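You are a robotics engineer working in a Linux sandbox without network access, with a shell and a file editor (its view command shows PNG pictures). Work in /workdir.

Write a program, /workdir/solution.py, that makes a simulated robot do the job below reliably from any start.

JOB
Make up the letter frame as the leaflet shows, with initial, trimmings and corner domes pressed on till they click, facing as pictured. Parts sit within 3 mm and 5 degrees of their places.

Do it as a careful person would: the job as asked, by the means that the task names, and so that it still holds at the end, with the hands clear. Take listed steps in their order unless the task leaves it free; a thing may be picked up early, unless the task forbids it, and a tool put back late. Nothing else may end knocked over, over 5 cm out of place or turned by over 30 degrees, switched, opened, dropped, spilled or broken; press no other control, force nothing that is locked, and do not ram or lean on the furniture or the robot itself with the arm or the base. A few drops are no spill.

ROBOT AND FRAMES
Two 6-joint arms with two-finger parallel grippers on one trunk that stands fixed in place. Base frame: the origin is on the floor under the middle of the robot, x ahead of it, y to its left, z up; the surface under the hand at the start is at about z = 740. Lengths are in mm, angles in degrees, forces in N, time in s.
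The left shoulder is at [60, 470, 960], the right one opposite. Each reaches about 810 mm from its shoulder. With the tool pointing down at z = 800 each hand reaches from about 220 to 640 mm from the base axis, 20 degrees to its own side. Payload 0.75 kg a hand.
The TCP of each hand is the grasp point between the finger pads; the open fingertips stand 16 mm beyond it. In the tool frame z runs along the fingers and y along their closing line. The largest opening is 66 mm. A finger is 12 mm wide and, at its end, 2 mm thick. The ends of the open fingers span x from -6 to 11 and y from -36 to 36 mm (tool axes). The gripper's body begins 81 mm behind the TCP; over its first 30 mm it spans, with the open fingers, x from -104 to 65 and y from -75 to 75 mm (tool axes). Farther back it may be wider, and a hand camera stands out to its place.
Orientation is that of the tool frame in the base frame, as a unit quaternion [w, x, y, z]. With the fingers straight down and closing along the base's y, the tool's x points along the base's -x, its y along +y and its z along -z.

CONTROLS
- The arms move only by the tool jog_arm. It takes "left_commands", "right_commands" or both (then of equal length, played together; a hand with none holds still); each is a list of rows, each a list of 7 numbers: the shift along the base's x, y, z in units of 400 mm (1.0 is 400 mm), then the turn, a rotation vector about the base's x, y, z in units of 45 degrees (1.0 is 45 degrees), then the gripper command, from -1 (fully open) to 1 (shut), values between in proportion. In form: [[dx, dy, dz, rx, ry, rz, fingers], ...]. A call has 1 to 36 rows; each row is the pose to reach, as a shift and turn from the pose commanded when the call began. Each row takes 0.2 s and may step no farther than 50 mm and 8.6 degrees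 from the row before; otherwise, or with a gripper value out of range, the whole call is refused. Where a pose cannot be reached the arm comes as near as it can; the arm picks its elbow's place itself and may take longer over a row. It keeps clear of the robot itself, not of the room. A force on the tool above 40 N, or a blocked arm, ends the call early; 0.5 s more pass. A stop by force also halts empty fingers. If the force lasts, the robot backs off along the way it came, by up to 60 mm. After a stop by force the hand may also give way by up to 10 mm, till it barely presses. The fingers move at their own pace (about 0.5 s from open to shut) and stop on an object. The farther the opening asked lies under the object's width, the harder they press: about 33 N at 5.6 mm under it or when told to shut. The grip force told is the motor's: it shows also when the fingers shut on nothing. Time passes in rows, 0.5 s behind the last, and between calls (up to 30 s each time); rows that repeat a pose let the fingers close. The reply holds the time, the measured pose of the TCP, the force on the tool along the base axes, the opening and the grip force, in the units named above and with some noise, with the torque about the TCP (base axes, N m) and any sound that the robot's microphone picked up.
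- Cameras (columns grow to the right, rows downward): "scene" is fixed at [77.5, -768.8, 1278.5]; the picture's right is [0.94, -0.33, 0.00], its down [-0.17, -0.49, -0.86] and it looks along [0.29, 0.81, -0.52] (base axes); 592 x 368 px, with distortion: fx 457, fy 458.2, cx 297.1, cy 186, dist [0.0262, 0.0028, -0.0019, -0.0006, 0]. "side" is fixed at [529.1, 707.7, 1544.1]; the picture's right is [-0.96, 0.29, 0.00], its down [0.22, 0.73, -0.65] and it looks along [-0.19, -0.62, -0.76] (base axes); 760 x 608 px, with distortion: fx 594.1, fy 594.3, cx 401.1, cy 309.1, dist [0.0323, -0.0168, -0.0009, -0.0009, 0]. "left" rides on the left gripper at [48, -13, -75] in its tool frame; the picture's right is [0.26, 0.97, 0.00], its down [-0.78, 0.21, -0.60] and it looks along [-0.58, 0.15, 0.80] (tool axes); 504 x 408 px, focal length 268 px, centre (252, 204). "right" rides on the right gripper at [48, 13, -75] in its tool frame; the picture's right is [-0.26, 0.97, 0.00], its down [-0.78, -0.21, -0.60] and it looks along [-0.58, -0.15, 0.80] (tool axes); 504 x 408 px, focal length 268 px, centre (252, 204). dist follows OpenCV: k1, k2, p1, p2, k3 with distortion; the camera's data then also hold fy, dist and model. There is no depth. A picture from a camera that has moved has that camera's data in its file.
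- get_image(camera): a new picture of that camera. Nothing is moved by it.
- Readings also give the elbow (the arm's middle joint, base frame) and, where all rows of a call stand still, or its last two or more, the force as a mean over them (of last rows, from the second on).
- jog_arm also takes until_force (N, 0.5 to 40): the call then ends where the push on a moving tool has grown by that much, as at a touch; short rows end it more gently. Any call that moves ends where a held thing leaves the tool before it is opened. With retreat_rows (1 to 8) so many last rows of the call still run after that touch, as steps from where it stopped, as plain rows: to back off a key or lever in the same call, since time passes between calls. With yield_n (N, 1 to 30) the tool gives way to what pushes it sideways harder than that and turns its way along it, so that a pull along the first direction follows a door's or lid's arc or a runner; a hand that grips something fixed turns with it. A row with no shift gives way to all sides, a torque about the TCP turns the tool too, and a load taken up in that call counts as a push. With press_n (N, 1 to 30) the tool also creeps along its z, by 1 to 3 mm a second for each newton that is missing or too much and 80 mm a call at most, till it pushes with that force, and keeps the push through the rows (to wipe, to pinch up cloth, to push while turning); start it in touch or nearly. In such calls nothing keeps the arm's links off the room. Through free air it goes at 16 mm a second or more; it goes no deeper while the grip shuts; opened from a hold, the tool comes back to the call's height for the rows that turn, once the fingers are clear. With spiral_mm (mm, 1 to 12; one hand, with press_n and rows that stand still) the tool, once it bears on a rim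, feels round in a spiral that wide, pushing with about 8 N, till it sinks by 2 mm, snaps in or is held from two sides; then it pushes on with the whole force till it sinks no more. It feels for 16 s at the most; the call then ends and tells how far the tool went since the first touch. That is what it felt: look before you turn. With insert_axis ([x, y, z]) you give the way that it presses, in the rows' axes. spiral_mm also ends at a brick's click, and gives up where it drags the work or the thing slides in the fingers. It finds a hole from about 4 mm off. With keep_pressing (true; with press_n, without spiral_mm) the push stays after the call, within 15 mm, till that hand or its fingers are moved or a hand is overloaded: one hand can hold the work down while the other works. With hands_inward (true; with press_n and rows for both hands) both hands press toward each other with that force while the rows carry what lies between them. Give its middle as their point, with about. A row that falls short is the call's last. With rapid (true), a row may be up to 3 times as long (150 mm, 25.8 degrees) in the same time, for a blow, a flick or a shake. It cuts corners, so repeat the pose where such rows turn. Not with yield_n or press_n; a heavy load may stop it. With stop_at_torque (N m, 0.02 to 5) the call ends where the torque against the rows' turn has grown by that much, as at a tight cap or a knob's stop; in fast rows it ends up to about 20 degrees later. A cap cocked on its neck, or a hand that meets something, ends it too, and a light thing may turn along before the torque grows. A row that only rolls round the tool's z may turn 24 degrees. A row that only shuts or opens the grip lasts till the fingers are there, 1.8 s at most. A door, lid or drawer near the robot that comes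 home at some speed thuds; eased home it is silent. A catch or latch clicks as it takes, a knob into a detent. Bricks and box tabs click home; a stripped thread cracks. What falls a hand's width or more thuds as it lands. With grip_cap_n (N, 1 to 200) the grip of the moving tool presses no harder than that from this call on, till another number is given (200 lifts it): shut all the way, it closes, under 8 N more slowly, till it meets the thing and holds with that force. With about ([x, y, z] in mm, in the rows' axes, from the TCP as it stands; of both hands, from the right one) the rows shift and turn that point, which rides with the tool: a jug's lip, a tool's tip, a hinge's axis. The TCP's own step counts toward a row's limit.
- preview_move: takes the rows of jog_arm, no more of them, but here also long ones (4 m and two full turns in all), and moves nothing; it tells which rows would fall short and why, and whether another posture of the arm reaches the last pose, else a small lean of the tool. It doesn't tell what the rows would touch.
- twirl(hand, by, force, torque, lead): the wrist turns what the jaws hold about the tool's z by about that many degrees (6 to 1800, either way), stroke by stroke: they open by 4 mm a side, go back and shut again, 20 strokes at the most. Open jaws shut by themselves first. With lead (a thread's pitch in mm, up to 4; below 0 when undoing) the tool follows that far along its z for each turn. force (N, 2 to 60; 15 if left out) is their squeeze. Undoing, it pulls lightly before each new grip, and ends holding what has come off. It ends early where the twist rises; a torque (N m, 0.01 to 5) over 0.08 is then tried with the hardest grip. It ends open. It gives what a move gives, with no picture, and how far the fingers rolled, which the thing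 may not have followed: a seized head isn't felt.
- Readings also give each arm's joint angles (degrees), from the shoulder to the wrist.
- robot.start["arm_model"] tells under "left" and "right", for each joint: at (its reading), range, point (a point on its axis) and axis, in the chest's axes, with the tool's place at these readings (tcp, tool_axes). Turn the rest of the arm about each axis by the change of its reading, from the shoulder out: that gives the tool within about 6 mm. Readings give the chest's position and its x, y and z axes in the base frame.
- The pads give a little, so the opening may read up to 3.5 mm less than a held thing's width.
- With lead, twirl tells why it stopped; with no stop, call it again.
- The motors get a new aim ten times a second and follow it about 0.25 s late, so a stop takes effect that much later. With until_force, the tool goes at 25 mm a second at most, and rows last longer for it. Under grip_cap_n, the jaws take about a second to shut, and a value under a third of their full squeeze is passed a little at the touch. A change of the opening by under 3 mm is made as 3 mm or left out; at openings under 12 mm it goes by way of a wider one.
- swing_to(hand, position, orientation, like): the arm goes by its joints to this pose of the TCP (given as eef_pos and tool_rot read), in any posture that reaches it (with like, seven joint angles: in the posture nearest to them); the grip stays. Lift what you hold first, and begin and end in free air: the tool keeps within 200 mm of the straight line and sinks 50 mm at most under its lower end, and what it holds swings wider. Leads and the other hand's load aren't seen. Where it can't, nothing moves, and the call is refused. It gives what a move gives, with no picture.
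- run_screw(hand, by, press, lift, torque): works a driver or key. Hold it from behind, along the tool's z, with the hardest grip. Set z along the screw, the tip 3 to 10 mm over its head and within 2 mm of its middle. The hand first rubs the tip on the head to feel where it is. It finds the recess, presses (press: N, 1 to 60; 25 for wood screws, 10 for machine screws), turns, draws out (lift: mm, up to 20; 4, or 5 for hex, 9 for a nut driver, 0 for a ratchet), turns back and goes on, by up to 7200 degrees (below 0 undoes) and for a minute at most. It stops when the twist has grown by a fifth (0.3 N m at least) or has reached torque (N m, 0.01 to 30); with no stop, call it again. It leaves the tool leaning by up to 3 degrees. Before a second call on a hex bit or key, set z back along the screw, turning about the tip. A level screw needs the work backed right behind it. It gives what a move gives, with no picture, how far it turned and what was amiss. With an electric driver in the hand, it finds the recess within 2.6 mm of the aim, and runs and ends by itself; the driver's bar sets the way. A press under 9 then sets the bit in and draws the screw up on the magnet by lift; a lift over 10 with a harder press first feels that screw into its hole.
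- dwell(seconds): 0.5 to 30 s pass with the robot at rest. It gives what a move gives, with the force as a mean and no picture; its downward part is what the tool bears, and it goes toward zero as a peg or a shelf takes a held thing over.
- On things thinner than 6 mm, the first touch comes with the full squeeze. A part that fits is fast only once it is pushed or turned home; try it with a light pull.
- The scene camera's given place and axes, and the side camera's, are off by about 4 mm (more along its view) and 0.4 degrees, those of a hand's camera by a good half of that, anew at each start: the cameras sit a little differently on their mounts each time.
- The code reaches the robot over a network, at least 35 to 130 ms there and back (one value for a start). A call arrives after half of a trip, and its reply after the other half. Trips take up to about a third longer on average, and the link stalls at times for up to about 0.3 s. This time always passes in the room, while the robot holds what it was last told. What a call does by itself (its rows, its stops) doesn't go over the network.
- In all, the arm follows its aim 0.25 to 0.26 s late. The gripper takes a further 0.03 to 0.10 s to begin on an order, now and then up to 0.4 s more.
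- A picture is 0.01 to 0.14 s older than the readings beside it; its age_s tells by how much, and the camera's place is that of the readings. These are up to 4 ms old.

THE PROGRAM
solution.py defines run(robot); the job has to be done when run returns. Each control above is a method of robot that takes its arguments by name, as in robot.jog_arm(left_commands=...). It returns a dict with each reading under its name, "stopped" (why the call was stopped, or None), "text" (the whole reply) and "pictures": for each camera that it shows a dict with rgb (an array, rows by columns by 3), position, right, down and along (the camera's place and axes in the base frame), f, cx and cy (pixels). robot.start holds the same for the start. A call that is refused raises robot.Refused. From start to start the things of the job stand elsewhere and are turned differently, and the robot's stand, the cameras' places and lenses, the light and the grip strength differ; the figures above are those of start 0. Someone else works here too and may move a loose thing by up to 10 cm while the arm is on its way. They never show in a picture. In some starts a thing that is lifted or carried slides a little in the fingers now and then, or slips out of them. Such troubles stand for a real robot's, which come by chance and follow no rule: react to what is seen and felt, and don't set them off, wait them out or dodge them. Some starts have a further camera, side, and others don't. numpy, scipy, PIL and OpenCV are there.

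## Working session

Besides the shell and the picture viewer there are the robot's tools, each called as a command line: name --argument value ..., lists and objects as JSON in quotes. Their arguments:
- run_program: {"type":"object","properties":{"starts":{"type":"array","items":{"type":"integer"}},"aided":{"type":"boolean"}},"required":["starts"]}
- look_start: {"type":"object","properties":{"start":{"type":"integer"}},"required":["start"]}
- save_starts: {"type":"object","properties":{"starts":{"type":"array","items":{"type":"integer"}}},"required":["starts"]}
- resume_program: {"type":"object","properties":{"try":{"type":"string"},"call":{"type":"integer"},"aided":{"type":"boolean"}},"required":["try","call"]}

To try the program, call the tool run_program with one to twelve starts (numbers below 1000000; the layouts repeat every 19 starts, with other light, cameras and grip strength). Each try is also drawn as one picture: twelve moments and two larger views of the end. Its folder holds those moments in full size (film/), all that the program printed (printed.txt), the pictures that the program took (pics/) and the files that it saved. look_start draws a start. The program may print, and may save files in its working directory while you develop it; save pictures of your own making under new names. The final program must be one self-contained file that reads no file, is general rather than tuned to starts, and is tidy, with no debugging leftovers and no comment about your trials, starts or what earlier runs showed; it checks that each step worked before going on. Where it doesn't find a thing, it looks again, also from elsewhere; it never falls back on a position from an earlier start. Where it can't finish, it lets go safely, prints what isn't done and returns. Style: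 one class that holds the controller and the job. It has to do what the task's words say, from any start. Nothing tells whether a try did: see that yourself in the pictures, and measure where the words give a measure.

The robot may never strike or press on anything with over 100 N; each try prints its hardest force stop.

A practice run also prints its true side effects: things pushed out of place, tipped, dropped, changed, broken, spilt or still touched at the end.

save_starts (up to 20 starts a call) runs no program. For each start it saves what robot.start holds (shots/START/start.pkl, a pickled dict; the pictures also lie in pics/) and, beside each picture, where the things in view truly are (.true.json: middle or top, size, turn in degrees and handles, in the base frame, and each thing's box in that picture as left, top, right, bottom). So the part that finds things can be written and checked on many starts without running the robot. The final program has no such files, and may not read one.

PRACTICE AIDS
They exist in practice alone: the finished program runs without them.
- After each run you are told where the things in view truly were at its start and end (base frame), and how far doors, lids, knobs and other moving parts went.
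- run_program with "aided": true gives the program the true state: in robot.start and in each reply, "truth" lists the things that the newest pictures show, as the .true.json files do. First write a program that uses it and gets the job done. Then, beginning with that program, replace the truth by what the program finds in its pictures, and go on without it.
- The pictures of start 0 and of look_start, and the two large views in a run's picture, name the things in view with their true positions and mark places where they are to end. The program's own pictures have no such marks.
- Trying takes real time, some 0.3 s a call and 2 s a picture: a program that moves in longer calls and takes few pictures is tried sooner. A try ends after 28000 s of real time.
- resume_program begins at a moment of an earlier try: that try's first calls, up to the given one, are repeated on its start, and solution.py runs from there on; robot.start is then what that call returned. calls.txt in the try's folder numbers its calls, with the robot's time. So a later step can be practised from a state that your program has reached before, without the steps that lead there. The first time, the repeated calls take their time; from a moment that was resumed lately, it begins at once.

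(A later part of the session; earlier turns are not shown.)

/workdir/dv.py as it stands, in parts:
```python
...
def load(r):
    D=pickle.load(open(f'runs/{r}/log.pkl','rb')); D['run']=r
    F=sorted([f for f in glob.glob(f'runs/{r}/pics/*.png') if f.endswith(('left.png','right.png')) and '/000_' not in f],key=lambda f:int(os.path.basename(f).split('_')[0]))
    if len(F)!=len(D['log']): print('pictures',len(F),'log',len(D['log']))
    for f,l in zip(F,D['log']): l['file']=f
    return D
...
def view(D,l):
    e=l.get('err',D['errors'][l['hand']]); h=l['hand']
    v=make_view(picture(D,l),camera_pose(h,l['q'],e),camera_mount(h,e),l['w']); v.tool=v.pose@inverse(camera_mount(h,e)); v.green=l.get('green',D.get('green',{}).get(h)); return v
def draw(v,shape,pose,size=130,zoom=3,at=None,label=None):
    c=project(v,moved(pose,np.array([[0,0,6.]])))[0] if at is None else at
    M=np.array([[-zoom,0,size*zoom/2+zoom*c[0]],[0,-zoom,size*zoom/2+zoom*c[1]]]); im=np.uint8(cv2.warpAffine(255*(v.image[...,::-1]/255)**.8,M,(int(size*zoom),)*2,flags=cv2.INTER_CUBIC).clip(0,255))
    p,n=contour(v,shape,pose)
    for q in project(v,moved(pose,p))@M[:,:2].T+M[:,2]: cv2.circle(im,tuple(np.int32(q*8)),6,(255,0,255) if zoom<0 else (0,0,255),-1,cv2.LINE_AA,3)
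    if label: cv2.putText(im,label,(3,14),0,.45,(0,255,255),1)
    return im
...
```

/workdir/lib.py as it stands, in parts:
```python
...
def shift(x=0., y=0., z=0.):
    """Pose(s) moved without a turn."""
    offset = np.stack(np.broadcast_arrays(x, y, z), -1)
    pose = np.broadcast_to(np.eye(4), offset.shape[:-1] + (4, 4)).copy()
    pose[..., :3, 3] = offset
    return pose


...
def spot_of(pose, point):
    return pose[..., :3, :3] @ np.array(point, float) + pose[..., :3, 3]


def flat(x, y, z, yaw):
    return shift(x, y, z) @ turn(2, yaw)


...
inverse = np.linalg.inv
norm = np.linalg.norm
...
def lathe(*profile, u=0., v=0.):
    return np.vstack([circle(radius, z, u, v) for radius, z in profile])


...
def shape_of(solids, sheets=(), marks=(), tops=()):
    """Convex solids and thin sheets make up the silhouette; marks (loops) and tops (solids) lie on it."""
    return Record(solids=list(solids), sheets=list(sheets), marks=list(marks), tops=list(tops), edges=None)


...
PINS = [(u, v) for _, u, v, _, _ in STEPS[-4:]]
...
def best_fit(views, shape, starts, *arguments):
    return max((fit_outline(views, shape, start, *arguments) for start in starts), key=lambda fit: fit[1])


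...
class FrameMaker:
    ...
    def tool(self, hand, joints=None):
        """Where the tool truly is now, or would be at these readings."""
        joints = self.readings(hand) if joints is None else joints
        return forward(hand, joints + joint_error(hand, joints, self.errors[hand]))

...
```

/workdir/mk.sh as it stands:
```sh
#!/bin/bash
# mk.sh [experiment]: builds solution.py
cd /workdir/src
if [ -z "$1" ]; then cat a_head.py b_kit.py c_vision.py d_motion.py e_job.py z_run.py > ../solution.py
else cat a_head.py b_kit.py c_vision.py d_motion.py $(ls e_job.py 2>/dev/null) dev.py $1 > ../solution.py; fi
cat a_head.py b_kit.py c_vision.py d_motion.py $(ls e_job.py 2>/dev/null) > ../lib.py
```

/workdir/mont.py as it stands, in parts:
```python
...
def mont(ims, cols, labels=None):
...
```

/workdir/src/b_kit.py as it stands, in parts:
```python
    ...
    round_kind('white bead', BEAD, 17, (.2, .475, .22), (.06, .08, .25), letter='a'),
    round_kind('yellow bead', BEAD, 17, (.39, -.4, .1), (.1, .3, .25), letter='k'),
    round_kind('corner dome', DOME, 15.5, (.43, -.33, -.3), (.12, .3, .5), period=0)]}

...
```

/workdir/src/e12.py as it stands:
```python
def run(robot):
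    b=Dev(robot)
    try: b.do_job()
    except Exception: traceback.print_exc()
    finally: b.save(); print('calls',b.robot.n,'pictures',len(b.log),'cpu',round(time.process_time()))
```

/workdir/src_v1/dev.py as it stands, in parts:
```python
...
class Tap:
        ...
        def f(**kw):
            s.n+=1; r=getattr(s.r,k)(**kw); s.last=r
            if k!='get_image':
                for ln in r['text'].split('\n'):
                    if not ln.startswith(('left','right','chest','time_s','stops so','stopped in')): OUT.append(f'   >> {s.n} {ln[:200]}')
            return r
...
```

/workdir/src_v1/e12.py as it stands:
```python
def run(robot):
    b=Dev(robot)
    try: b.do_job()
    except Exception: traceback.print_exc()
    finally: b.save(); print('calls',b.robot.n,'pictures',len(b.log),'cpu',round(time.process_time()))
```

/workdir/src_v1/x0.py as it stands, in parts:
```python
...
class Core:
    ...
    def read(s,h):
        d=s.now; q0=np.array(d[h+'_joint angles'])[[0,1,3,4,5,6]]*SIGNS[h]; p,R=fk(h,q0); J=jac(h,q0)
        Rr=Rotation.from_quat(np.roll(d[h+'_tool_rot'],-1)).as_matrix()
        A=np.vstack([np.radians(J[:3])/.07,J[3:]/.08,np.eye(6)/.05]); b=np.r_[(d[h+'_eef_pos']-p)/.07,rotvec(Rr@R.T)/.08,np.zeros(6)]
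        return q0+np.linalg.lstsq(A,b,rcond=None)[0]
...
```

```bash
cd /workdir && head -c 29000 src/e_job.py
```

```text
    # ------------------------------------------------------------ finding the parts

    def look_at(self, points, distance, headings=range(0, 360, 15), unlike=()):
        """A picture of some points, from as steeply above and with as little strain as can be.

        Given earlier views, it is taken from another side than those.
        """
        heading, tilt = np.array(list(product(headings, range(-15, 50, 10)))).T
        middle, choices = points.mean(0), []
        for hand in HANDS:
            centre = spot_of(CAMERA_MOUNT[hand], distance * np.array([0, -.366, .93]))
            poses = shift(*middle) @ turn(2, heading) @ turn(1, 180 - tilt) @ shift(*-centre)
            lowest = moved(poses, hand_points(hand, FULL_OPENING))
            poses = shift(z=np.maximum((self.floor_for_travel(lowest) - lowest[..., 2]).max(1), 0)) @ poses
            cameras = Record(**{**vars(self.open_view[hand]), 'pose': poses @ CAMERA_MOUNT[hand]})
            shown = sample(cv2.erode(cameras.clear, np.ones((21, 21))), project(cameras, points)).mean(1)
            beyond = self.past_leaflet(moved(poses, hand_points(hand, FULL_OPENING))).max(1)
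            costs = (strain(backward(hand, poses)) + 15 * (1 - shown) + ((tilt + 10) / 25) ** 2
                     + np.maximum(beyond, 0) / 3 + (hand != self.active))
            for other in unlike:
                rays = [(pose[..., :3, 3] - middle) / distance for pose in (cameras.pose, other.pose)]
                costs += 10 * np.exp(-(norm(rays[0] - rays[1], axis=1) / .6) ** 2)
            choices.append((costs.min(), hand, poses[costs.argmin()]))
        _, hand, pose = min(choices, key=lambda choice: choice[0])
        self.travel(hand, pose, FULL_OPENING)
        return self.look(hand)

    def level_at(self, x, y):
        """Height of the board, the tray's floor or the table at a spot."""
        for pose, half in ((self.board, np.array(BOARD_SIZE) / 2), (self.tray, TRAY.corners.max(0)[:2])):
            if (abs(spot_of(inverse(pose), (x, y, 0))[:2]) < half).all():
                return pose[2, 3]
        return TABLE_TOP

    def plausible(self, chart, kind):
        """Weights for where a kind may lie: left of the next kit, and small parts mostly in the tray."""
        x, y = np.moveaxis(chart.grid, -1, 0)
        weights = np.float32(y > self.right_limit)
        if kind.size < 60:
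            weights *= .6 * (x < self.board[0, 3] + 120)
            paint(weights, chart.corner, chart.pitch, TRAY.shape, self.tray, 1)
        return weights

    def survey(self):
        """Looks the whole table over and finds every part that is not yet in its place."""
        wanted = [part for part in self.parts if not part.done]
        for attempt in range(3):
            views = []
            for u, v in ((-350, -140), (-350, 50), (-110, -130), (110, -130), (300, -130), (300, 40), (0, 0)):
                spot = spot_of(self.board, (u, v - 30 * attempt, 0))
                headings = np.arange(-20, 21, 10) - np.sign(spot[1]) * 25 * attempt
                views.append(self.look_at(moved(shift(*spot), circle(20, 0)), 320 - 30 * attempt, headings=headings))
            chart = mosaic(views, MAP_CORNER, tuple(MAP_SIZE // 2), 2.)
            _, x, y, yaw = best_match(chart, TRAY)
            self.tray = flat(x, y, TRAY_FLOOR, yaw)
            self.right_limit = moved(self.tray, TRAY_RIM.solids[0])[:, 1].min() - 10
            if self.share_out(chart, wanted):
                break

    def share_out(self, chart, wanted):
        """Gives each wanted part its best patch, the clearest first; tells whether all have one."""
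        for part in self.parts:
            if part.done:
                strike_out(chart, part.kind.shape, part.pose)
        queue = [(np.inf, part) for part in wanted]
        while queue:
            _, part = queue.pop(0)
            score, x, y, yaw = best_match(chart, part.kind, self.plausible(chart, part.kind))
            evidence = score * np.sqrt(part.kind.size)
            if queue and evidence < queue[0][0]:
                queue = [(min(bound, evidence) if other.kind is part.kind else bound, other) for bound, other in queue]
                queue = sorted([(evidence, part)] + queue, key=lambda entry: -entry[0])
            elif score > .13:
                part.pose = flat(x, y, self.level_at(x, y), yaw)
                strike_out(chart, part.kind.shape, part.pose)
            else:
                part.pose = None
        return all(part.pose is not None for part in wanted)

    def inspect(self, part):
        """Looks closely where a part is thought to lie; tells whether it was found and measured."""
        kind = part.kind
        for _ in range(3):
            if part.pose is None:
                break
            expected = part.pose[:2, 3]
            view = self.look_at(moved(part.pose, kind.corners), 130 + .6 * kind.size)
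            reach = 110 + kind.size / 2
            chart = mosaic([view], expected - reach, (int(reach / .75),) * 2, 1.5)
            for other in self.parts:
                if other is not part and other.pose is not None:
                    strike_out(chart, other.kind.shape, other.pose)
            nearness = 1 - .3 * np.minimum(norm(chart.grid - expected, axis=-1) / 60, 1)
            match, x, y, yaw = best_match(chart, kind, self.plausible(chart, kind) * nearness)
            if match < .1:
                (x, y), yaw = expected, yaw_of(part.pose)
            pose, score = measure(view, kind, flat(x, y, self.level_at(x, y), yaw))
            self.trace('inspect', kind.name, match, score, pose[:3, 3], yaw_of(pose), pose[:2, 3] - expected)
            part.pose = pose
            if norm(pose[:2, 3] - expected) < 20:
                return score > .5
        return False

    # ------------------------------------------------------------ choosing grips

    def fittings(self):
        """The pegs and pins of the board, and the parts that are in their places, in board axes."""
        pegs = [peg_shape(u, v, 11 if z > 5 else 7) for u, v, z in PEGS]
        pins = [peg_shape(u, v, 19, 2.5) for u, v in PINS]
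        placed = [part for part in self.parts if part.done]
        return joined(pegs + pins + [part.kind.shape for part in placed],
                      [np.eye(4)] * len(pegs + pins) + [inverse(self.board) @ part.pose for part in placed])

    def relief(self, part):
        """Height charts of all but one part, widened a little and widened by a safe margin."""
        x, y = np.mgrid[:MAP_SIZE[0], :MAP_SIZE[1]] + MAP_CORNER[:, None, None]
        leaflet = max(self.board[0, 3] + 122, moved(part.pose, part.kind.corners)[:, 0].max() + 25)
        chart = np.float32(TABLE_TOP + np.maximum.reduce([(x - leaflet) / .47, 95 * (x < 177),
                                                          85 * (y < self.right_limit - 10), 0 * x]))
        things = [(TRAY_RIM, self.tray), (TRAY.shape, self.tray), (HOLDERS, self.board), (BOARD, self.board),
                  (RISER, self.riser), (self.fittings(), self.board)]
        things += [(other.kind.shape, other.pose) for other in self.parts if other is not part and not other.done]
        for shape, pose in things:
            if pose is not None:
                paint(chart, MAP_CORNER, 1, shape, pose)
        return [cv2.dilate(chart, cv2.getStructuringElement(cv2.MORPH_ELLIPSE, (size, size))) for size in (3, 11)]

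    def grips_for(self, part):
        """Tool poses in a part's axes, with their widths and what each costs in itself."""
        kind = part.kind
        u, v, width, heading, tilt, toll = np.array(
            [(*spot, width, heading, tilt, toll) for spot, width, headings, tilts, toll in kind.grips
             for heading, tilt in product(headings, tilts)]).T
        clearance = max(kind.clearance, self.level_at(*part.pose[:2, 3]) - part.pose[2, 3] + .7)
        return Record(poses=shift(u, v, clearance + tip_drop(tilt)) @ pointing(heading, tilt), widths=width,
                      costs=toll + (tilt / np.where(tilt > 0, 30, 20)) ** 2 + (np.hypot(u, v) / 45) ** 2)

    def grip_costs(self, hand, grips, pose, relief, margin):
        """What each grip costs at a pose of the part, by the arm's strain and by what is in the way."""
        tools = pose @ grips.poses
        costs = np.maximum(strain(backward(hand, tools)), strain(backward(hand, shift(z=35) @ tools)))
        for width in set(grips.widths[costs < 100]):
            chosen = (costs < 100) & (grips.widths == width)
            points = hand_points(hand, min(width + margin, FULL_OPENING))
            world = moved(tools[chosen], points)
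            heights = world[..., 2] - 5 * (points[:, 2] < -30)
            hard, soft = ((sample(chart, world[..., 1::-1] - MAP_CORNER[::-1]) - heights).max(1) for chart in relief)
            costs[chosen] += 100 * (hard > 1.5) + np.clip(soft - 1.5, 0, 2)
        return costs

    def best_move(self, grips, taking, setting):
        """The cheapest hand and grip, given their costs at both ends of a move."""
        costs = np.array([taking[hand] + setting[hand] + grips.costs for hand in HANDS])
        side, number = np.unravel_index(costs.argmin(), costs.shape)
        return Record(cost=costs.min(), hand=HANDS[side], grip=grips.poses[number], width=grips.widths[number])

    def resting_places(self, part, relief):
        """Poses in which a part may be put down for a new grip: where it lies, or between the arms."""
        kind, spots = part.kind, [part.pose[:3, 3]]
        grid = moved(self.board, level_loop(list(product(range(-195, 196, 15), range(-200, 1, 10))), 0))
        grid[:, 2] = TABLE_TOP
        footprint = np.vstack([kind.corners * share for share in np.linspace(0, 1.1, 12)])
        footprint = np.unique(np.round(footprint[:, :2] / 4), axis=0) * 4
        yaws = yaw_of(self.board) + np.arange(0, kind.period or 1, 15 if kind.size > 50 else 30)
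        taken = []
        for spot in spots + sorted(grid, key=lambda spot: np.hypot(spot[0] - 60, abs(spot[1]) + 470)):
            if len(taken) < 6 and all(norm(spot - other) > 28 for other in taken):
                poses = flat(*spot, yaws)
                under = sample(relief[1], moved(poses, level_loop(footprint, 0))[..., 1::-1] - MAP_CORNER[::-1])
                free = under.max(1) < spot[2] + .5
                if free.any():
                    taken.append(spot)
                    yield from poses[free]

    def plan(self, part, place):
        """The next move: to the part's place if one grip serves for both ends, or else to a resting place."""
        kind, relief, grips = part.kind, self.relief(part), self.grips_for(part)

        def costs_at(pose, margin):
            return {hand: self.grip_costs(hand, grips, pose, relief, margin) for hand in HANDS}

        turns = range(0, 360, kind.period or 30)
        ends = [(turn(2, yaw), lean) for yaw in turns for lean in kind.leans]
        endings = [costs_at(self.board @ place @ turned @ shift(z=1.5 + abs(lean) / 5) @ turn(0, lean), 6)
                   for turned, lean in ends]

        def last_move(taking):
            moves = [self.best_move(grips, taking, setting) for setting in endings]
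            for move, (turned, lean) in zip(moves, ends):
                move.cost += (lean / 4) ** 2
                move.place, move.lean, move.rest = place @ turned, lean, None
            return min(moves, key=lambda move: move.cost)

        taking = costs_at(part.pose, 14)
        best, toll = last_move(taking), 4 + 4 * part.regrips
        for rest in self.resting_places(part, relief) if best.cost > toll + 1 else []:
            there = costs_at(rest, 14)
            move = self.best_move(grips, taking, there)
            move.cost, move.rest = move.cost + toll + last_move(there).cost, rest
            best = min(best, move, key=lambda move: move.cost)
        return best

    # ------------------------------------------------------------ handling

    def pick_up(self, part, move):
        """Finds a level part from just above it, feels its support and grips it; tells whether it has it."""
        hand, kind, opening = move.hand, part.kind, min(move.width + 14, FULL_OPENING)
        self.travel(hand, shift(z=33) @ part.pose @ move.grip, opening)
        view = self.look(hand)
        pose, score = locate(view, kind, part.pose, 3)
        self.trace('above', hand, score, (pose - part.pose)[:2, 3], wrapped(yaw_of(pose) - yaw_of(part.pose)))
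        if score < .45 or norm((pose - part.pose)[:2, 3]) > 8:
            return False
        rise = self.feel_level(hand, pose @ move.grip, self.level_at(*pose[:2, 3]), opening)
        self.trace('rise', rise)
        if abs(rise) > 5.5:
            self.rise(hand, 35)
            return False
        return self.grip(part, move, locate(view, kind, shift(z=rise) @ pose, 2)[0])

    def grip(self, part, move, pose):
        """Shuts the fingers on a part, follows how that moves it, and lifts it; tells whether it is held."""
        hand, kind, opening = move.hand, part.kind, self.opening[move.hand]
        self.glide(hand, pose @ move.grip, 4)
        self.settle(hand, PINCH, spot_of(pose @ move.grip, PINCH), .6)
        edges = traced(self.look(hand), kind.shape, pose)
        self.set_fingers(hand, 0, grip_cap_n=kind.squeeze)
        view = self.look(hand)
        tool, width = self.tool(hand), self.now[f'{hand}_gripper_width']
        centred = shift(*-(inverse(tool) @ pose @ move.grip)[1, 3] * tool[:3, 1]) @ pose
        gripped, score = follow(view, edges, centred, [1.1, .7, .01, .01, .01, 3 if kind.period else .01],
                                pinch_frame(tool))
        self.trace('shut', width, score, (inverse(pinch_frame(tool)) @ (gripped - centred))[:2, 3], wrapped(yaw_of(gripped) - yaw_of(pose)))
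        if abs(width - move.width) > 4 or score < .25:
            self.let_go(hand, opening)
            return False
        in_tool = inverse(tool) @ gripped
        self.held = Record(hand=hand, part=part, pose=in_tool, first_pose=in_tool, width=width,
                           edges=traced(view, kind.shape, gripped))
        self.rise(hand, 12, 4)
        return True

    def feel_level(self, hand, tool, level, opening):
        """Touches the support with the open fingertips; gives how much higher it is than was thought."""
        tips = np.vstack([finger_points(opening, side)[:6] for side in (1, -1)])
        lowest = moved(tool, tips)[:, 2]
        tip = tips[lowest < lowest.min() + .3].mean(0)
        self.lower_onto(hand, shift(z=level - lowest.min()) @ tool, tip)
        return self.bear_down(hand, tip, [(4, np.inf)], level - 7) + TOUCH_GIVE - level

    def check_hold(self):
        """Follows the held part's sliding in the fingers; tells whether its pose is still well known."""
        held, kind = self.held, self.held.part.kind
        view, tool = self.look(held.hand), self.tool(held.hand)
        frame, first = pinch_frame(tool), tool @ held.first_pose
        pose, score = follow(view, held.edges, first, [.3, .05, 1.5, .1, 3, 4 if kind.period else .01], frame)
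        _, tipped, turned = frame[:3, :3].T @ rotation_between(first, pose)
        self.trace('hover', score, (inverse(frame) @ (pose - first))[[0, 2], 3], tipped, turned, self.now[f'{held.hand}_gripper_width'])
        if self.now[f'{held.hand}_gripper_width'] < held.width - 6:
            raise InterruptedError(f'the {kind.name} slipped out of the fingers')
        if score > .3:
            held.pose = inverse(tool) @ pose
        return score > .3 and abs(tipped) < 10 and abs(turned) < 3 and norm((pose - first)[:3, 3]) < 4

    def let_go(self, hand, opening):
        self.held = None
        self.play(hand, [self.aim[hand]] * 4, opening)
        self.rise(hand, 35, 7)

    def put_down(self, pose):
        hand, part = self.held.hand, self.held.part
        self.travel(hand, shift(z=30) @ pose @ inverse(self.held.pose))
        self.check_hold()
        tool, point = pose @ inverse(self.held.pose), self.held.pose[:3, 3]
        self.lower_onto(hand, shift(z=1) @ tool, point)
        self.bear_down(hand, point, [(3, np.inf)], pose[2, 3] - 6)
        part.pose, part.regrips = pose, part.regrips + 1
        self.let_go(hand, self.held.width + 10)

    def set_on_pegs(self, move):
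        """Lowers the held part on to its pegs, feeling round if it misses; tells whether it is on."""
        held, goal = self.held, self.board @ move.place
        hand, kind = held.hand, held.part.kind
        over = goal @ shift(z=kind.peg) @ turn(0, move.lean)
        self.travel(hand, shift(z=28) @ over @ inverse(held.pose))
        top = over[2, 3]
        entered, way = top - 3 if kind.clicks or move.lean else goal[2, 3] + 4, 0
        forces = [(4, np.inf), (8, np.inf), (11, np.inf)] + [(14, entered), (17, entered)] * kind.clicks
        for along, across in SEARCH:
            if not self.check_hold():
                break
            tool, point = over @ inverse(held.pose), held.pose[:3, 3]
            self.lower_onto(hand, shift(*pinch_frame(tool)[:3, :3] @ [way * along, across, -.5]) @ tool, point)
            self.trace('at', (inverse(pinch_frame(tool)) @ np.r_[spot_of(self.tool(hand), point) - over[:3, 3], 0])[:3])
            height = self.bear_down(hand, point, forces, goal[2, 3] + (-1.5 if kind.clicks else 1.5))
            self.trace('set', way * along, across, height - goal[2, 3], self.clicks)
            if height < entered:
                return True
            way = way or (-1 if height > top - .5 else 1)
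            self.rise(hand, top + 9 - height, 4)
        return False

    def press_home(self, part, forces):
        """Presses on a part's crown with the shut fingertips; gives how much too high it then stands."""
        crown = spot_of(part.pose, part.kind.crown)
        heading, tilt = np.array(list(product(ALL_ROUND, range(0, 61, 5)))).T
        tips = finger_points(0, 1)[[0, 4]].mean(0)
        corner = np.where(tilt[:, None] > 3, finger_points(0, 1)[0], tips)
        grips = Record(poses=turn(2, heading) @ turn(1, 180 - tilt) @ shift(*-corner.T), widths=0 * tilt,
                       costs=(tilt / 25) ** 2)
        relief = self.relief(part)
        costs = {hand: self.grip_costs(hand, grips, shift(*crown), relief, 0) + 2 * (hand != self.active) for hand in HANDS}
        move = self.best_move(grips, costs, dict.fromkeys(HANDS, 0))
        hand, tool, point = move.hand, shift(*crown) @ move.grip, inverse(move.grip)[:3, 3]
        self.travel(hand, shift(z=30) @ tool, 20)
        view = self.look(hand)
        pose, score = locate(view, part.kind, part.pose, 2)
        self.set_fingers(hand, 0, grip_cap_n=200)
        self.lower_onto(hand, shift(z=2) @ tool, point)
        height = self.bear_down(hand, point, [(force, np.inf) for force in forces], crown[2] - 4)
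        self.rise(hand, 30)
        self.trace('pressed', hand, score, (pose - part.pose)[:3, 3], height - crown[2], self.clicks)
        return height - crown[2]

    def install(self, part, move):
        """Sets the held part in its place and presses it home; tells whether that worked."""
        hand, kind, clicks = self.held.hand, part.kind, self.clicks
        goal = self.board @ move.place
        if not self.set_on_pegs(move):
            self.put_down(part.pose)
            return False
        self.let_go(hand, self.held.width + 6)
        part.pose = goal
        view = self.look(hand)
        pose, score = locate(view, kind, goal, 2)
        self.trace('placed', score, (inverse(goal) @ pose)[:3, 3], wrapped(yaw_of(pose) - yaw_of(goal)))
        if kind.clicks and self.clicks == clicks:
            self.press_home(part, range(6, 37, 5))
            pose, score = locate(self.look(self.active), kind, goal, 2)
            self.trace('after', score, (inverse(goal) @ pose)[:2, 3], wrapped(yaw_of(pose) - yaw_of(goal)))
        part.done = self.clicks > clicks or not kind.clicks
        if part.done:
            part.pose = self.board @ move.place
        return part.done

    def fit_part(self, name, place):
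        """Does one step of the leaflet, trying again where something goes wrong."""
        for _ in range(self.TRIES):
            left = [part for part in self.parts if part.kind.name == name and not part.done]
            part = min(left, key=lambda part: np.inf if part.pose is None
                       else norm((part.pose - self.board @ place)[:2, 3]))
            try:
                if not self.inspect(part):
                    self.survey()
                    continue
                if part.pose[2, 3] == RISER_TOP:
                    self.riser = part.pose
                move = self.plan(part, place)
                self.trace('plan', move.hand, move.cost, 'tilt', 180 - slope_of(move.grip), 'lean', getattr(move, 'lean', 0),
                           'rest', None if move.rest is None else (move.rest[:3, 3], yaw_of(move.rest)))
                if move.cost > 100:
                    raise RuntimeError(f'no grip brings the {name} to its place')
                if not self.pick_up(part, move):
                    continue
                if move.rest is not None:
                    self.put_down(move.rest)
                elif self.install(part, move):
                    return
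            except InterruptedError as stop:
                print(stop)
                if self.held:
                    x, y, _ = spot_of(self.tool(self.held.hand), PINCH)
                    part.pose = flat(x, y, self.level_at(x, y), yaw_of(self.tool(self.held.hand) @ self.held.pose))
                self.let_go(self.active, self.now[f'{self.active}_gripper_width'] + 10)
        raise RuntimeError(f'the {name} would not go on')

    def trace(self, *values):
        pass

    def do_job(self):
        self.parts = [Record(kind=KINDS[name], pose=None, done=False, regrips=0) for name, *_ in STEPS]
        try:
            self.prepare()
            self.survey()
            for name, *place in STEPS:
                self.fit_part(name, flat(*place))
        except (RuntimeError, InterruptedError, self.robot.Refused) as trouble:
            print('Stopped:', trouble)
        if self.active:
            self.park(self.active)
        missing = [part.kind.name for part in self.parts if not part.done]
        print('Not done: ' + ', '.join(missing) if missing else 'The frame is made up.')
```

```bash
cd /workdir && cat plans.py tru.py dv.py tr.py t1.py t3.py; ls runs shots | head -80
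```

```text
from inst import *
import json
B={0:(437,70),1:(490,73),2:(532,66),3:(442,70),4:(547,64),5:(541,-74),6:(439,53),7:(493,80),8:(491,22),9:(488,68),10:(484,69),11:(589,17),12:(440,-30),13:(441,-19),14:(541,14),15:(543,17),16:(537,-22),17:(495,123),18:(593,76)}
NAME=dict(large='large rose',small='small rose',medium='medium rose',dome='corner dome',sprig='leaf sprig',fly='butterfly',white='white bead',blue='blue bead',yellow='yellow bead')
def scene(n):
    T={}
    for f in glob.glob(f'shots/{n}/pics/*.true.json'):
        j=json.load(open(f)); j=j if isinstance(j,list) else j.get('things') or list(j.values())[0]
        for t in j: T[(t['name'],*t['centre'])]=t
    M=[t for t in T.values() if t['name']=='corner dome']; c=np.mean([t['centre'] for t in M],0); tray=flat(c[0],c[1],744,M[0]['yaw'])@inverse(flat(332.5,-254,744,-97))
    b=FrameMaker.__new__(FrameMaker); b.board=flat(*B[n],748,-90); b.riser=None; b.active=None; b.parts=[]
    def add(name,pose): b.parts.append(Record(kind=KINDS[name],pose=pose,done=False,regrips=0))
    for k,(x,y,a) in REF.items(): add(NAME[k.rstrip('0123')],tray@flat(x,y,744,dict(white=300,blue=30,yellow=40).get(k,a)-97))
    for t in T.values():
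        nm={'mount card':'card','dotted initial':'initial'}.get(t['name'],t['name'])
        if nm in('card','initial','long moulding','short moulding'): add(nm,flat(*t['centre'][:2],t['foot_top_z'][0],t['yaw']))
    b.tray=tray@flat(377,-259.5,744,-97); b.right_limit=moved(b.tray,TRAY_RIM.solids[0])[:,1].min()-10
    return b
if __name__=='__main__':
  for n in map(int,sys.argv[1:]) if sys.argv[1:] else range(19):
    b=scene(n); o=f'{n:2d} '; t=time.time()
    for name,*pl in STEPS:
        place=flat(*pl); L=[p for p in b.parts if p.kind.name==name and not p.done]
        if not L: o+=' ?'+name; continue
        part=min(L,key=lambda p:norm((p.pose-b.board@place)[:2,3])); o+=' '+''.join(w[0] for w in name.split())+':'
        if name=='card': b.riser=part.pose
        for i in range(3):
            m=b.plan(part,place); tl=180-slope_of(m.grip); o+=f"{m.hand[0].upper()}{'-' if m.grip[2,0]>1e-3 else ''}{tl:.0f}"+('>' if m.rest is not None else (f'l{m.lean}' if m.lean else ''))
            if m.rest is None or m.cost>100: o+=f'({m.cost:.0f})' if m.cost>7 else ''; break
            part.pose=m.rest; part.regrips+=1
        part.done=True; part.pose=b.board@place
    print(o,f'{time.time()-t:.0f}s',flush=True)
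from dv import *
NAME={'mount card':'card','dotted initial':'initial'}
def tname(x): return NAME.get(x['name'],x['name'])
def true_board(D):
    """fit from all parts that sit in place in any picture"""
    B=D['board']; seen={}
    for l in D['log']:
        for x in l['truth'] or []:
            for k,(n,u,v,z,y) in enumerate(STEPS):
                if tname(x)==n and x['tilt']==0 and abs(x['foot_top_z'][0]-748-z)<.6 and norm(np.array(x['centre'][:2])-spot_of(B,(u,v,0))[:2])<7: seen[k]=x['centre'][:2]
    K=sorted(seen); P=np.array([STEPS[k][1:3] for k in K],float); Q=np.array([seen[k] for k in K])
    f=lambda p:(moved(flat(p[0],p[1],748,p[2]),np.c_[P,0*P[:,0]])[:,:2]-Q).ravel()
    r=least_squares(f,[B[0,3],B[1,3],yaw_of(B)],loss='soft_l1',f_scale=.5)
    return flat(r.x[0],r.x[1],748,r.x[2]),r.fun.reshape(-1,2),K
from lib import *
import pickle,sys,glob,time,os
from mont import mont
np.set_printoptions(precision=2,suppress=True,linewidth=220)
def load(r):
    D=pickle.load(open(f'runs/{r}/log.pkl','rb')); D['run']=r
    F=sorted([f for f in glob.glob(f'runs/{r}/pics/*.png') if f.endswith(('left.png','right.png')) and '/000_' not in f],key=lambda f:int(os.path.basename(f).split('_')[0]))
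    if len(F)!=len(D['log']): print('pictures',len(F),'log',len(D['log']))
    for f,l in zip(F,D['log']): l['file']=f
    return D
def picture(D,l):
    return dict(rgb=cv2.imread(l['file'])[...,::-1],f=267.5,cx=252.,cy=204.)
def view(D,l):
    e=l.get('err',D['errors'][l['hand']]); h=l['hand']
    v=make_view(picture(D,l),camera_pose(h,l['q'],e),camera_mount(h,e),l['w']); v.tool=v.pose@inverse(camera_mount(h,e)); v.green=l.get('green',D.get('green',{}).get(h)); return v
def draw(v,shape,pose,size=130,zoom=3,at=None,label=None):
    c=project(v,moved(pose,np.array([[0,0,6.]])))[0] if at is None else at
    M=np.array([[-zoom,0,size*zoom/2+zoom*c[0]],[0,-zoom,size*zoom/2+zoom*c[1]]]); im=np.uint8(cv2.warpAffine(255*(v.image[...,::-1]/255)**.8,M,(int(size*zoom),)*2,flags=cv2.INTER_CUBIC).clip(0,255))
    p,n=contour(v,shape,pose)
    for q in project(v,moved(pose,p))@M[:,:2].T+M[:,2]: cv2.circle(im,tuple(np.int32(q*8)),6,(255,0,255) if zoom<0 else (0,0,255),-1,cv2.LINE_AA,3)
    if label: cv2.putText(im,label,(3,14),0,.45,(0,255,255),1)
    return im
DATA=['013_start104','014_start107','014_start106','014_start100','014_start116']

def greens(D):
    D['green']={}; P=moved(D['board'],level_loop(list(product(range(-90,91,15),range(-70,71,14))),0))
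    for h in HANDS:
        C=[]
        for l in D['log']:
            if l['tag']=='cal' and l['hand']==h:
                v=view(D,l); px=project(v,P); C.append(sample(v.image,px)[sample(v.clear,px)>0])
        D['green'][h]=np.median(np.vstack(C),0)

def recal(D):
    b=FrameMaker.__new__(FrameMaker); b.errors=dict(D['errors']); b.board=D['board']; b.sightings=list(D['sight']); b.fingertips={}
    for _ in range(2):
        for h in HANDS:
            V=[view(D,l) for l in D['log'] if l['hand']==h and l['tag'] in('cal','calibrate') and l['w']>65]
            b.fingertips[h]=Record(pixels=fingertips_in(V,camera_mount(h,b.errors[h])),focal=267.5,centre=V[0].centre)
        b.adjust_calibration()
    D['old']=D['errors']; D['errors']=b.errors; D['board']=b.board
    for l in D['log']: l['old']=l.pop('err',None)
    return b
import sys,re
# compact trace: one line per pick
L=open(f'runs/{sys.argv[1]}/trace.txt').read().split('\n'); lo,hi=(int(sys.argv[2]),int(sys.argv[3])) if len(sys.argv)>2 else (0,10**9); o=''; n=0
for l in L:
    m=re.match(r'\s*(>> )?(\d+) +(.*)',l)
    if not m: continue
    n=int(m[2]); t=m[3]
    if not lo<=n<=hi: continue
    t=re.sub(r'(?<![\d])-0\.0\b','0',t); t=re.sub(r'\b0\.(\d)',r'.\1',t); t=t.replace('heard: ','*').replace(' rest None','').replace(' lean 0','').replace('.00','')
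    if t.startswith('====='): o+=f'\n{n} '+t[4:]
    elif t.startswith('inspect'): o+=f'\n  {n} '+re.sub(r'inspect [a-z ]+','I ',t)
    elif t.startswith('survey'): o+=f'\n  {n} '+t[:12]
    elif t.startswith('push'):
        if '-v' in sys.argv or len(t.split())>8: o+=' | '+t[5:].replace(' side','')
    elif t.startswith(('hover','placed','FAILED')): o+=f'\n      {n} '+t
    else: o+=' | '+t
print(o)
from tru import *
YB={'021_start35':(484,-394)}
for r in ['021_start35','021_start12','021_start33','021_start38','020_start33','020_start38','019_start19','019_start21']:
    D=load(r); S=[l for l in D['log'] if l['tag']=='survey'][:7]
    V=[view(D,l) for l in S]; ch=mosaic(V,MAP_CORNER,tuple(MAP_SIZE//2),2.)
    _,x,y,yaw=best_match(ch,TRAY); w=np.zeros_like(ch.free); paint(w,ch.corner,ch.pitch,TRAY.shape,flat(x,y,744,yaw),1)
    print(r,'green',V[-1].green)
    for name in ('yellow bead','corner dome'):
        ch.free[:]=1
        for k in range(6):
            s,x,y,_=best_match(ch,KINDS[name],w); m=norm(ch.grid-[x,y],axis=-1)<6.5
            print('  ',name[:3],round(s,2),(int(x),int(y)),np.median(ch.tints[m],0),end=';' if k%3<2 else '\n'); strike_out(ch,BEAD,flat(x,y,744,0))
from tru import *
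from scipy.optimize import minimize
C=[]
for r in ['021_start35','021_start33','021_start38','020_start33','020_start38']:
    D=load(r)
    for l in D['log']:
        if l['tag']=='check_hold' and l['name']=='corner dome' and not (r=='021_start33' and l['n']>1600):
            v=view(D,l); p=(v.tool@l['held'][1])[:3,3]; q=spot_of(inverse(l['board']),p)
            d=norm(np.array(PINS)-q[:2],axis=1)
            if d.min()>12 or q[2]<35: continue
            C.append((v,l['board']@flat(*PINS[d.argmin()],12,0)))
print(len(C))
def shp(a): R,r,h,rt,H=a; return shape_of([lathe((R,0),(R,.05)),lathe((r,0),(r,h),(rt,H))])
def fits(a): return [best_fit([v],shp(a),shift([0,2.5,-2.5,0,0],[0,0,0,2.5,-2.5])@g,[3,3,.01,.01,.01,.01],None,(3,2,1.3,.9,.7)) for v,g in C]
for a in [(2.5,2.5,5.5,1.3,7),(3,2.5,5.5,1.3,7),(3,2.2,5.5,1.3,7),(2.8,2.2,5.5,1.3,7),(2.8,2.2,5.8,1.3,7),(2.8,2.3,5,1.3,7),(2.8,2.3,5.5,1.5,7),(2.8,2.3,6,1.5,7.5),(2.8,2.1,5.5,1.3,7)]:
    F=fits(a); print(a,np.mean([f[1] for f in F]).round(3),np.array([f[1] for f in F]))
a=(2.8,2.3,5.5,1.3,7); F=fits(a)
cv2.imwrite('t.png',mont([draw(v,shp(a),f[0],36,7) for (v,g),f in zip(C,F)][:12],6))
runs:
002_start0
003_start0
004_start0
005_start0
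006_start0
007_start0
007_start1
008_start0
008_start1
009_start0
010_start0
011_start0
012_start0
013_start104
014_start100
014_start106
014_start107
014_start116
015_start116
016_start116
017_start104
017_start116
018_start19
019_start19
019_start21
020_start33
020_start38
021_start12
021_start33
021_start35
021_start38

shots:
0
1
10
11
12
13
14
15
16
17
18
2
3
4
5
6
7
8
9
```

View /workdir/start0/pics/000_side.png

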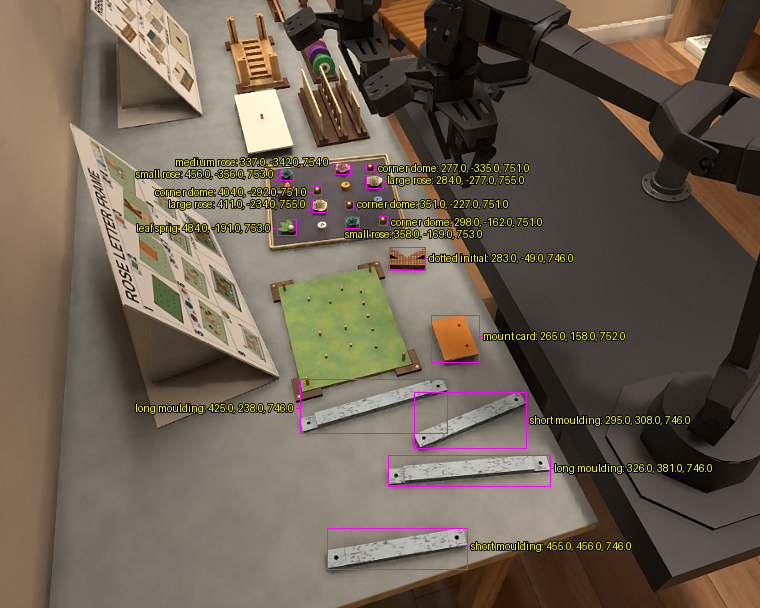

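```bash
cd /workdir && cp -r src src_v2 && python3 - <<'E'
import re
s=open('src/b_kit.py').read()
s=s.replace("(.39, -.4, .1), (.1, .3, .25)","(.33, -.05, .04), (.09, .3, .2)").replace("(.43, -.33, -.3), (.12, .3, .5)","(.45, -.25, -.62), (.1, .25, .4)")
open('src/b_kit.py','w').write(s)
E
./mk.sh e12.py && python3 t1.py
```

```text
021_start35 green [156.   182.88 108.37]
   yel 0.74 (482, -396) [ 0.36 -0.09  0.  ];   yel 0.34 (530, -330) [ 0.26  0.29 -0.01];   yel 0.29 (426, -404) [ 0.29  0.26 -0.15]
   yel 0.2 (618, -274) [ 0.29  0.3  -0.16];   yel 0.22 (622, -298) [ 0.29  0.31 -0.23];   yel 0.23 (626, -324) [ 0.29  0.33 -0.22]
   cor 0.46 (472, -338) [ 0.45 -0.13 -0.69];   cor 0.46 (540, -384) [ 0.46 -0.3  -0.54];   cor 0.4 (404, -292) [ 0.42 -0.22 -0.51]
   cor 0.31 (482, -392) [ 0.36 -0.08 -0.03];   cor 0.23 (434, -454) [ 0.4   0.09 -0.91];   cor 0.08 (614, -368) [ 0.56  0.13 -0.33]
021_start12 green [139.4  159.74  94.09]
   yel 0.58 (356, -350) [ 0.33 -0.04  0.02];   yel 0.34 (298, -348) [ 0.26  0.29 -0.07];   yel 0.3 (416, -296) [ 0.27  0.3  -0.1 ]
   yel 0.2 (514, -290) [ 0.27  0.36 -0.09];   yel 0.21 (512, -312) [ 0.28  0.4  -0.43];   yel 0.2 (514, -268) [ 0.27  0.4  -0.45]
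   cor 0.4 (294, -404) [ 0.44 -0.2  -0.62];   cor 0.37 (358, -292) [ 0.44 -0.22 -0.76];   cor 0.37 (300, -232) [ 0.46 -0.37 -0.82]
   cor 0.36 (414, -352) [ 0.44 -0.25 -0.61];   cor 0.23 (358, -348) [ 0.36 -0.1   0.  ];   cor 0.1 (488, -352) [ 0.55  0.07 -0.13]
021_start33 green [142.52 161.85  86.27]
   yel 0.67 (464, -310) [ 0.38 -0.21 -0.03];   yel 0.32 (526, -256) [ 0.28  0.27 -0.06];   yel 0.3 (406, -308) [ 0.26  0.28 -0.12]
   yel 0.22 (622, -168) [ 0.29  0.3  -0.17];   yel 0.19 (622, -192) [ 0.28  0.31 -0.29];   yel 0.18 (620, -214) [ 0.28  0.36 -0.27]
   cor 0.43 (524, -310) [ 0.47 -0.32 -0.75];   cor 0.41 (466, -308) [ 0.39 -0.25 -0.04];   cor 0.4 (402, -364) [ 0.41 -0.1  -0.51]
   cor 0.4 (464, -252) [ 0.45 -0.27 -0.69];   cor 0.39 (406, -192) [ 0.49 -0.36 -0.73];   cor 0.11 (592, -306) [ 0.59  0.02 -0.24]
021_start38 green [129.18 149.97  89.7 ]
   yel 0.55 (342, -286) [0.25 0.23 0.05];   yel 0.27 (286, -280) [ 0.26  0.28 -0.14];   yel 0.25 (408, -238) [ 0.25  0.3  -0.13]
   yel 0.19 (490, -360) [ 0.3   0.27 -0.24];   yel 0.22 (486, -382) [ 0.3   0.28 -0.2 ];   yel 0.22 (492, -338) [ 0.28  0.36 -0.27]
   cor 0.4 (276, -334) [ 0.45 -0.27 -0.67];   cor 0.38 (350, -228) [ 0.47 -0.3  -0.76];   cor 0.36 (402, -292) [ 0.46 -0.23 -0.67]
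   cor 0.31 (298, -164) [ 0.43 -0.25 -0.68];   cor 0.11 (344, -284) [0.3  0.1  0.02];   cor 0.1 (476, -298) [ 0.56  0.03 -0.25]
020_start33 green [141.39 162.04  86.02]
   yel 0.65 (464, -308) [ 0.38 -0.22 -0.05];   yel 0.38 (526, -254) [ 0.27  0.27 -0.08];   yel 0.35 (406, -308) [ 0.25  0.29 -0.1 ]
   yel 0.23 (622, -166) [ 0.29  0.29 -0.18];   yel 0.19 (622, -190) [ 0.28  0.34 -0.23];   yel 0.16 (366, -352) [ 0.28  0.31 -0.21]
   cor 0.43 (404, -364) [ 0.44 -0.18 -0.64];   cor 0.41 (464, -250) [ 0.44 -0.18 -0.72];   cor 0.41 (466, -306) [ 0.39 -0.23 -0.07]
   cor 0.38 (524, -308) [ 0.43 -0.25 -0.64];   cor 0.37 (406, -192) [ 0.47 -0.43 -0.75];   cor 0.1 (592, -304) [ 0.59  0.05 -0.23]
020_start38 green [134.29 155.7   93.14]
   yel 0.56 (342, -286) [0.27 0.2  0.05];   yel 0.25 (286, -280) [ 0.27  0.28 -0.14];   yel 0.24 (408, -240) [ 0.26  0.3  -0.13]
   yel 0.2 (258, -170) [ 0.3   0.25 -0.3 ];   yel 0.18 (256, -192) [ 0.29  0.27 -0.41];   yel 0.19 (252, -218) [ 0.29  0.27 -0.29]
   cor 0.38 (348, -228) [ 0.48 -0.28 -0.81];   cor 0.36 (402, -292) [ 0.45 -0.23 -0.66];   cor 0.33 (276, -336) [ 0.48 -0.17 -0.67]
   cor 0.32 (296, -164) [ 0.48 -0.28 -0.68];   cor 0.1 (476, -298) [ 0.58  0.04 -0.26];   cor 0.1 (452, -306) [ 0.64 -0.11 -0.41]
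019_start19 green [142.05 154.71  81.56]
   yel 0.55 (342, -286) [0.26 0.22 0.08];   yel 0.33 (286, -280) [ 0.27  0.27 -0.11];   yel 0.29 (408, -240) [ 0.26  0.3  -0.06]
   yel 0.21 (258, -170) [ 0.3   0.24 -0.27];   yel 0.2 (256, -192) [ 0.3   0.26 -0.33];   yel 0.19 (252, -218) [ 0.3   0.26 -0.24]
   cor 0.38 (276, -334) [ 0.45 -0.2  -0.67];   cor 0.37 (402, -292) [ 0.46 -0.23 -0.61];   cor 0.32 (350, -228) [ 0.48 -0.26 -0.81]
   cor 0.3 (296, -164) [ 0.47 -0.31 -0.78];   cor 0.11 (346, -282) [ 0.35  0.09 -0.01];   cor 0.08 (476, -298) [ 0.59  0.05 -0.27]
019_start21 green [133.19 149.45  79.78]
   yel 0.62 (430, -302) [0.3  0.07 0.08];   yel 0.33 (372, -298) [ 0.27  0.27 -0.08];   yel 0.28 (580, -364) [ 0.3   0.27 -0.11]
   yel 0.31 (582, -340) [ 0.31  0.27 -0.15];   yel 0.28 (584, -318) [ 0.3   0.29 -0.15];   yel 0.28 (586, -296) [ 0.29  0.29 -0.16]
   cor 0.52 (488, -306) [ 0.43 -0.18 -0.53];   cor 0.45 (382, -180) [ 0.44 -0.25 -0.67];   cor 0.44 (436, -244) [ 0.47 -0.2  -0.7 ]
   cor 0.44 (364, -352) [ 0.42 -0.15 -0.58];   cor 0.16 (432, -300) [ 0.34 -0.02  0.04];   cor 0.06 (344, -184) [ 0.31  0.25 -0.47]
```

```bash
cd /workdir && cat > t3.py <<'E'
from tru import *
C=[]
for r in ['021_start35','021_start33','021_start38','020_start33','020_start38']:
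    D=load(r)
    for l in D['log']:
        if l['tag']=='check_hold' and l['name']=='corner dome' and not (r=='021_start33' and l['n']>1600):
            v=view(D,l); p=(v.tool@l['held'][1])[:3,3]; q=spot_of(inverse(l['board']),p)
            d=norm(np.array(PINS)-q[:2],axis=1)
            if d.min()>12 or q[2]<35: continue
            C.append((v,l['board']@flat(*PINS[d.argmin()],12,0)))
print(len(C))
def shp(a): R,r,h,rt,H=a; return shape_of([lathe((R,0),(R,.05)),lathe((r,0),(r,h),(rt,H))])
def fits(a): return [best_fit([v],shp(a),shift([0,2.5,-2.5,0,0],[0,0,0,2.5,-2.5])@g,[3,3,.01,.01,.01,.01],None,(3,2,1.3,.9,.7)) for v,g in C]
for a in [(3,2.5,5.5,1.3,7),(3,2.5,6.2,1.7,7),(3,2.5,6.5,1.7,7.5),(3,2.5,7,1.7,8),(3.2,2.5,6.5,1.7,7.5),(3.2,2.5,6,1.5,7),(2.9,2.5,6,1.5,7),(3,2.4,6,1.8,7),(3,2.6,5.8,1.6,7),(3,2.5,5.5,1.6,6.5)]:
    F=fits(a); print(a,np.mean([f[1] for f in F]).round(3),np.array([f[1] for f in F]))
a=(3,2.5,6,1.5,7); F=fits(a)
print(np.array([(f[0]-g)[:2,3] for f,(v,g) in zip(F,C)]).T)
cv2.imwrite('t.png',mont([draw(v,shp(a),f[0],36,7) for (v,g),f in zip(C,F)][:12],6))
E
python3 t3.py
```

```text
6
(3, 2.5, 5.5, 1.3, 7) 0.685 [0.76 0.7  0.63 0.65 0.67 0.7 ]
(3, 2.5, 6.2, 1.7, 7) 0.746 [0.77 0.75 0.69 0.72 0.75 0.78]
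(3, 2.5, 6.5, 1.7, 7.5) 0.759 [0.75 0.76 0.73 0.75 0.76 0.79]
(3, 2.5, 7, 1.7, 8) 0.718 [0.67 0.74 0.75 0.67 0.79 0.69]
(3.2, 2.5, 6.5, 1.7, 7.5) 0.773 [0.67 0.81 0.83 0.74 0.82 0.76]
(3.2, 2.5, 6, 1.5, 7) 0.811 [0.78 0.83 0.79 0.79 0.81 0.87]
(2.9, 2.5, 6, 1.5, 7) 0.71 [0.78 0.73 0.65 0.68 0.71 0.72]
(3, 2.4, 6, 1.8, 7) 0.724 [0.76 0.73 0.67 0.75 0.68 0.77]
(3, 2.6, 5.8, 1.6, 7) 0.753 [0.82 0.77 0.7  0.72 0.72 0.8 ]
(3, 2.5, 5.5, 1.6, 6.5) 0.68 [0.75 0.7  0.63 0.63 0.67 0.69]
[[-0.59  0.12  0.32 -0.19  0.32  0.74]
 [ 0.06 -0.23 -0.82  0.1  -0.22  0.53]]
```

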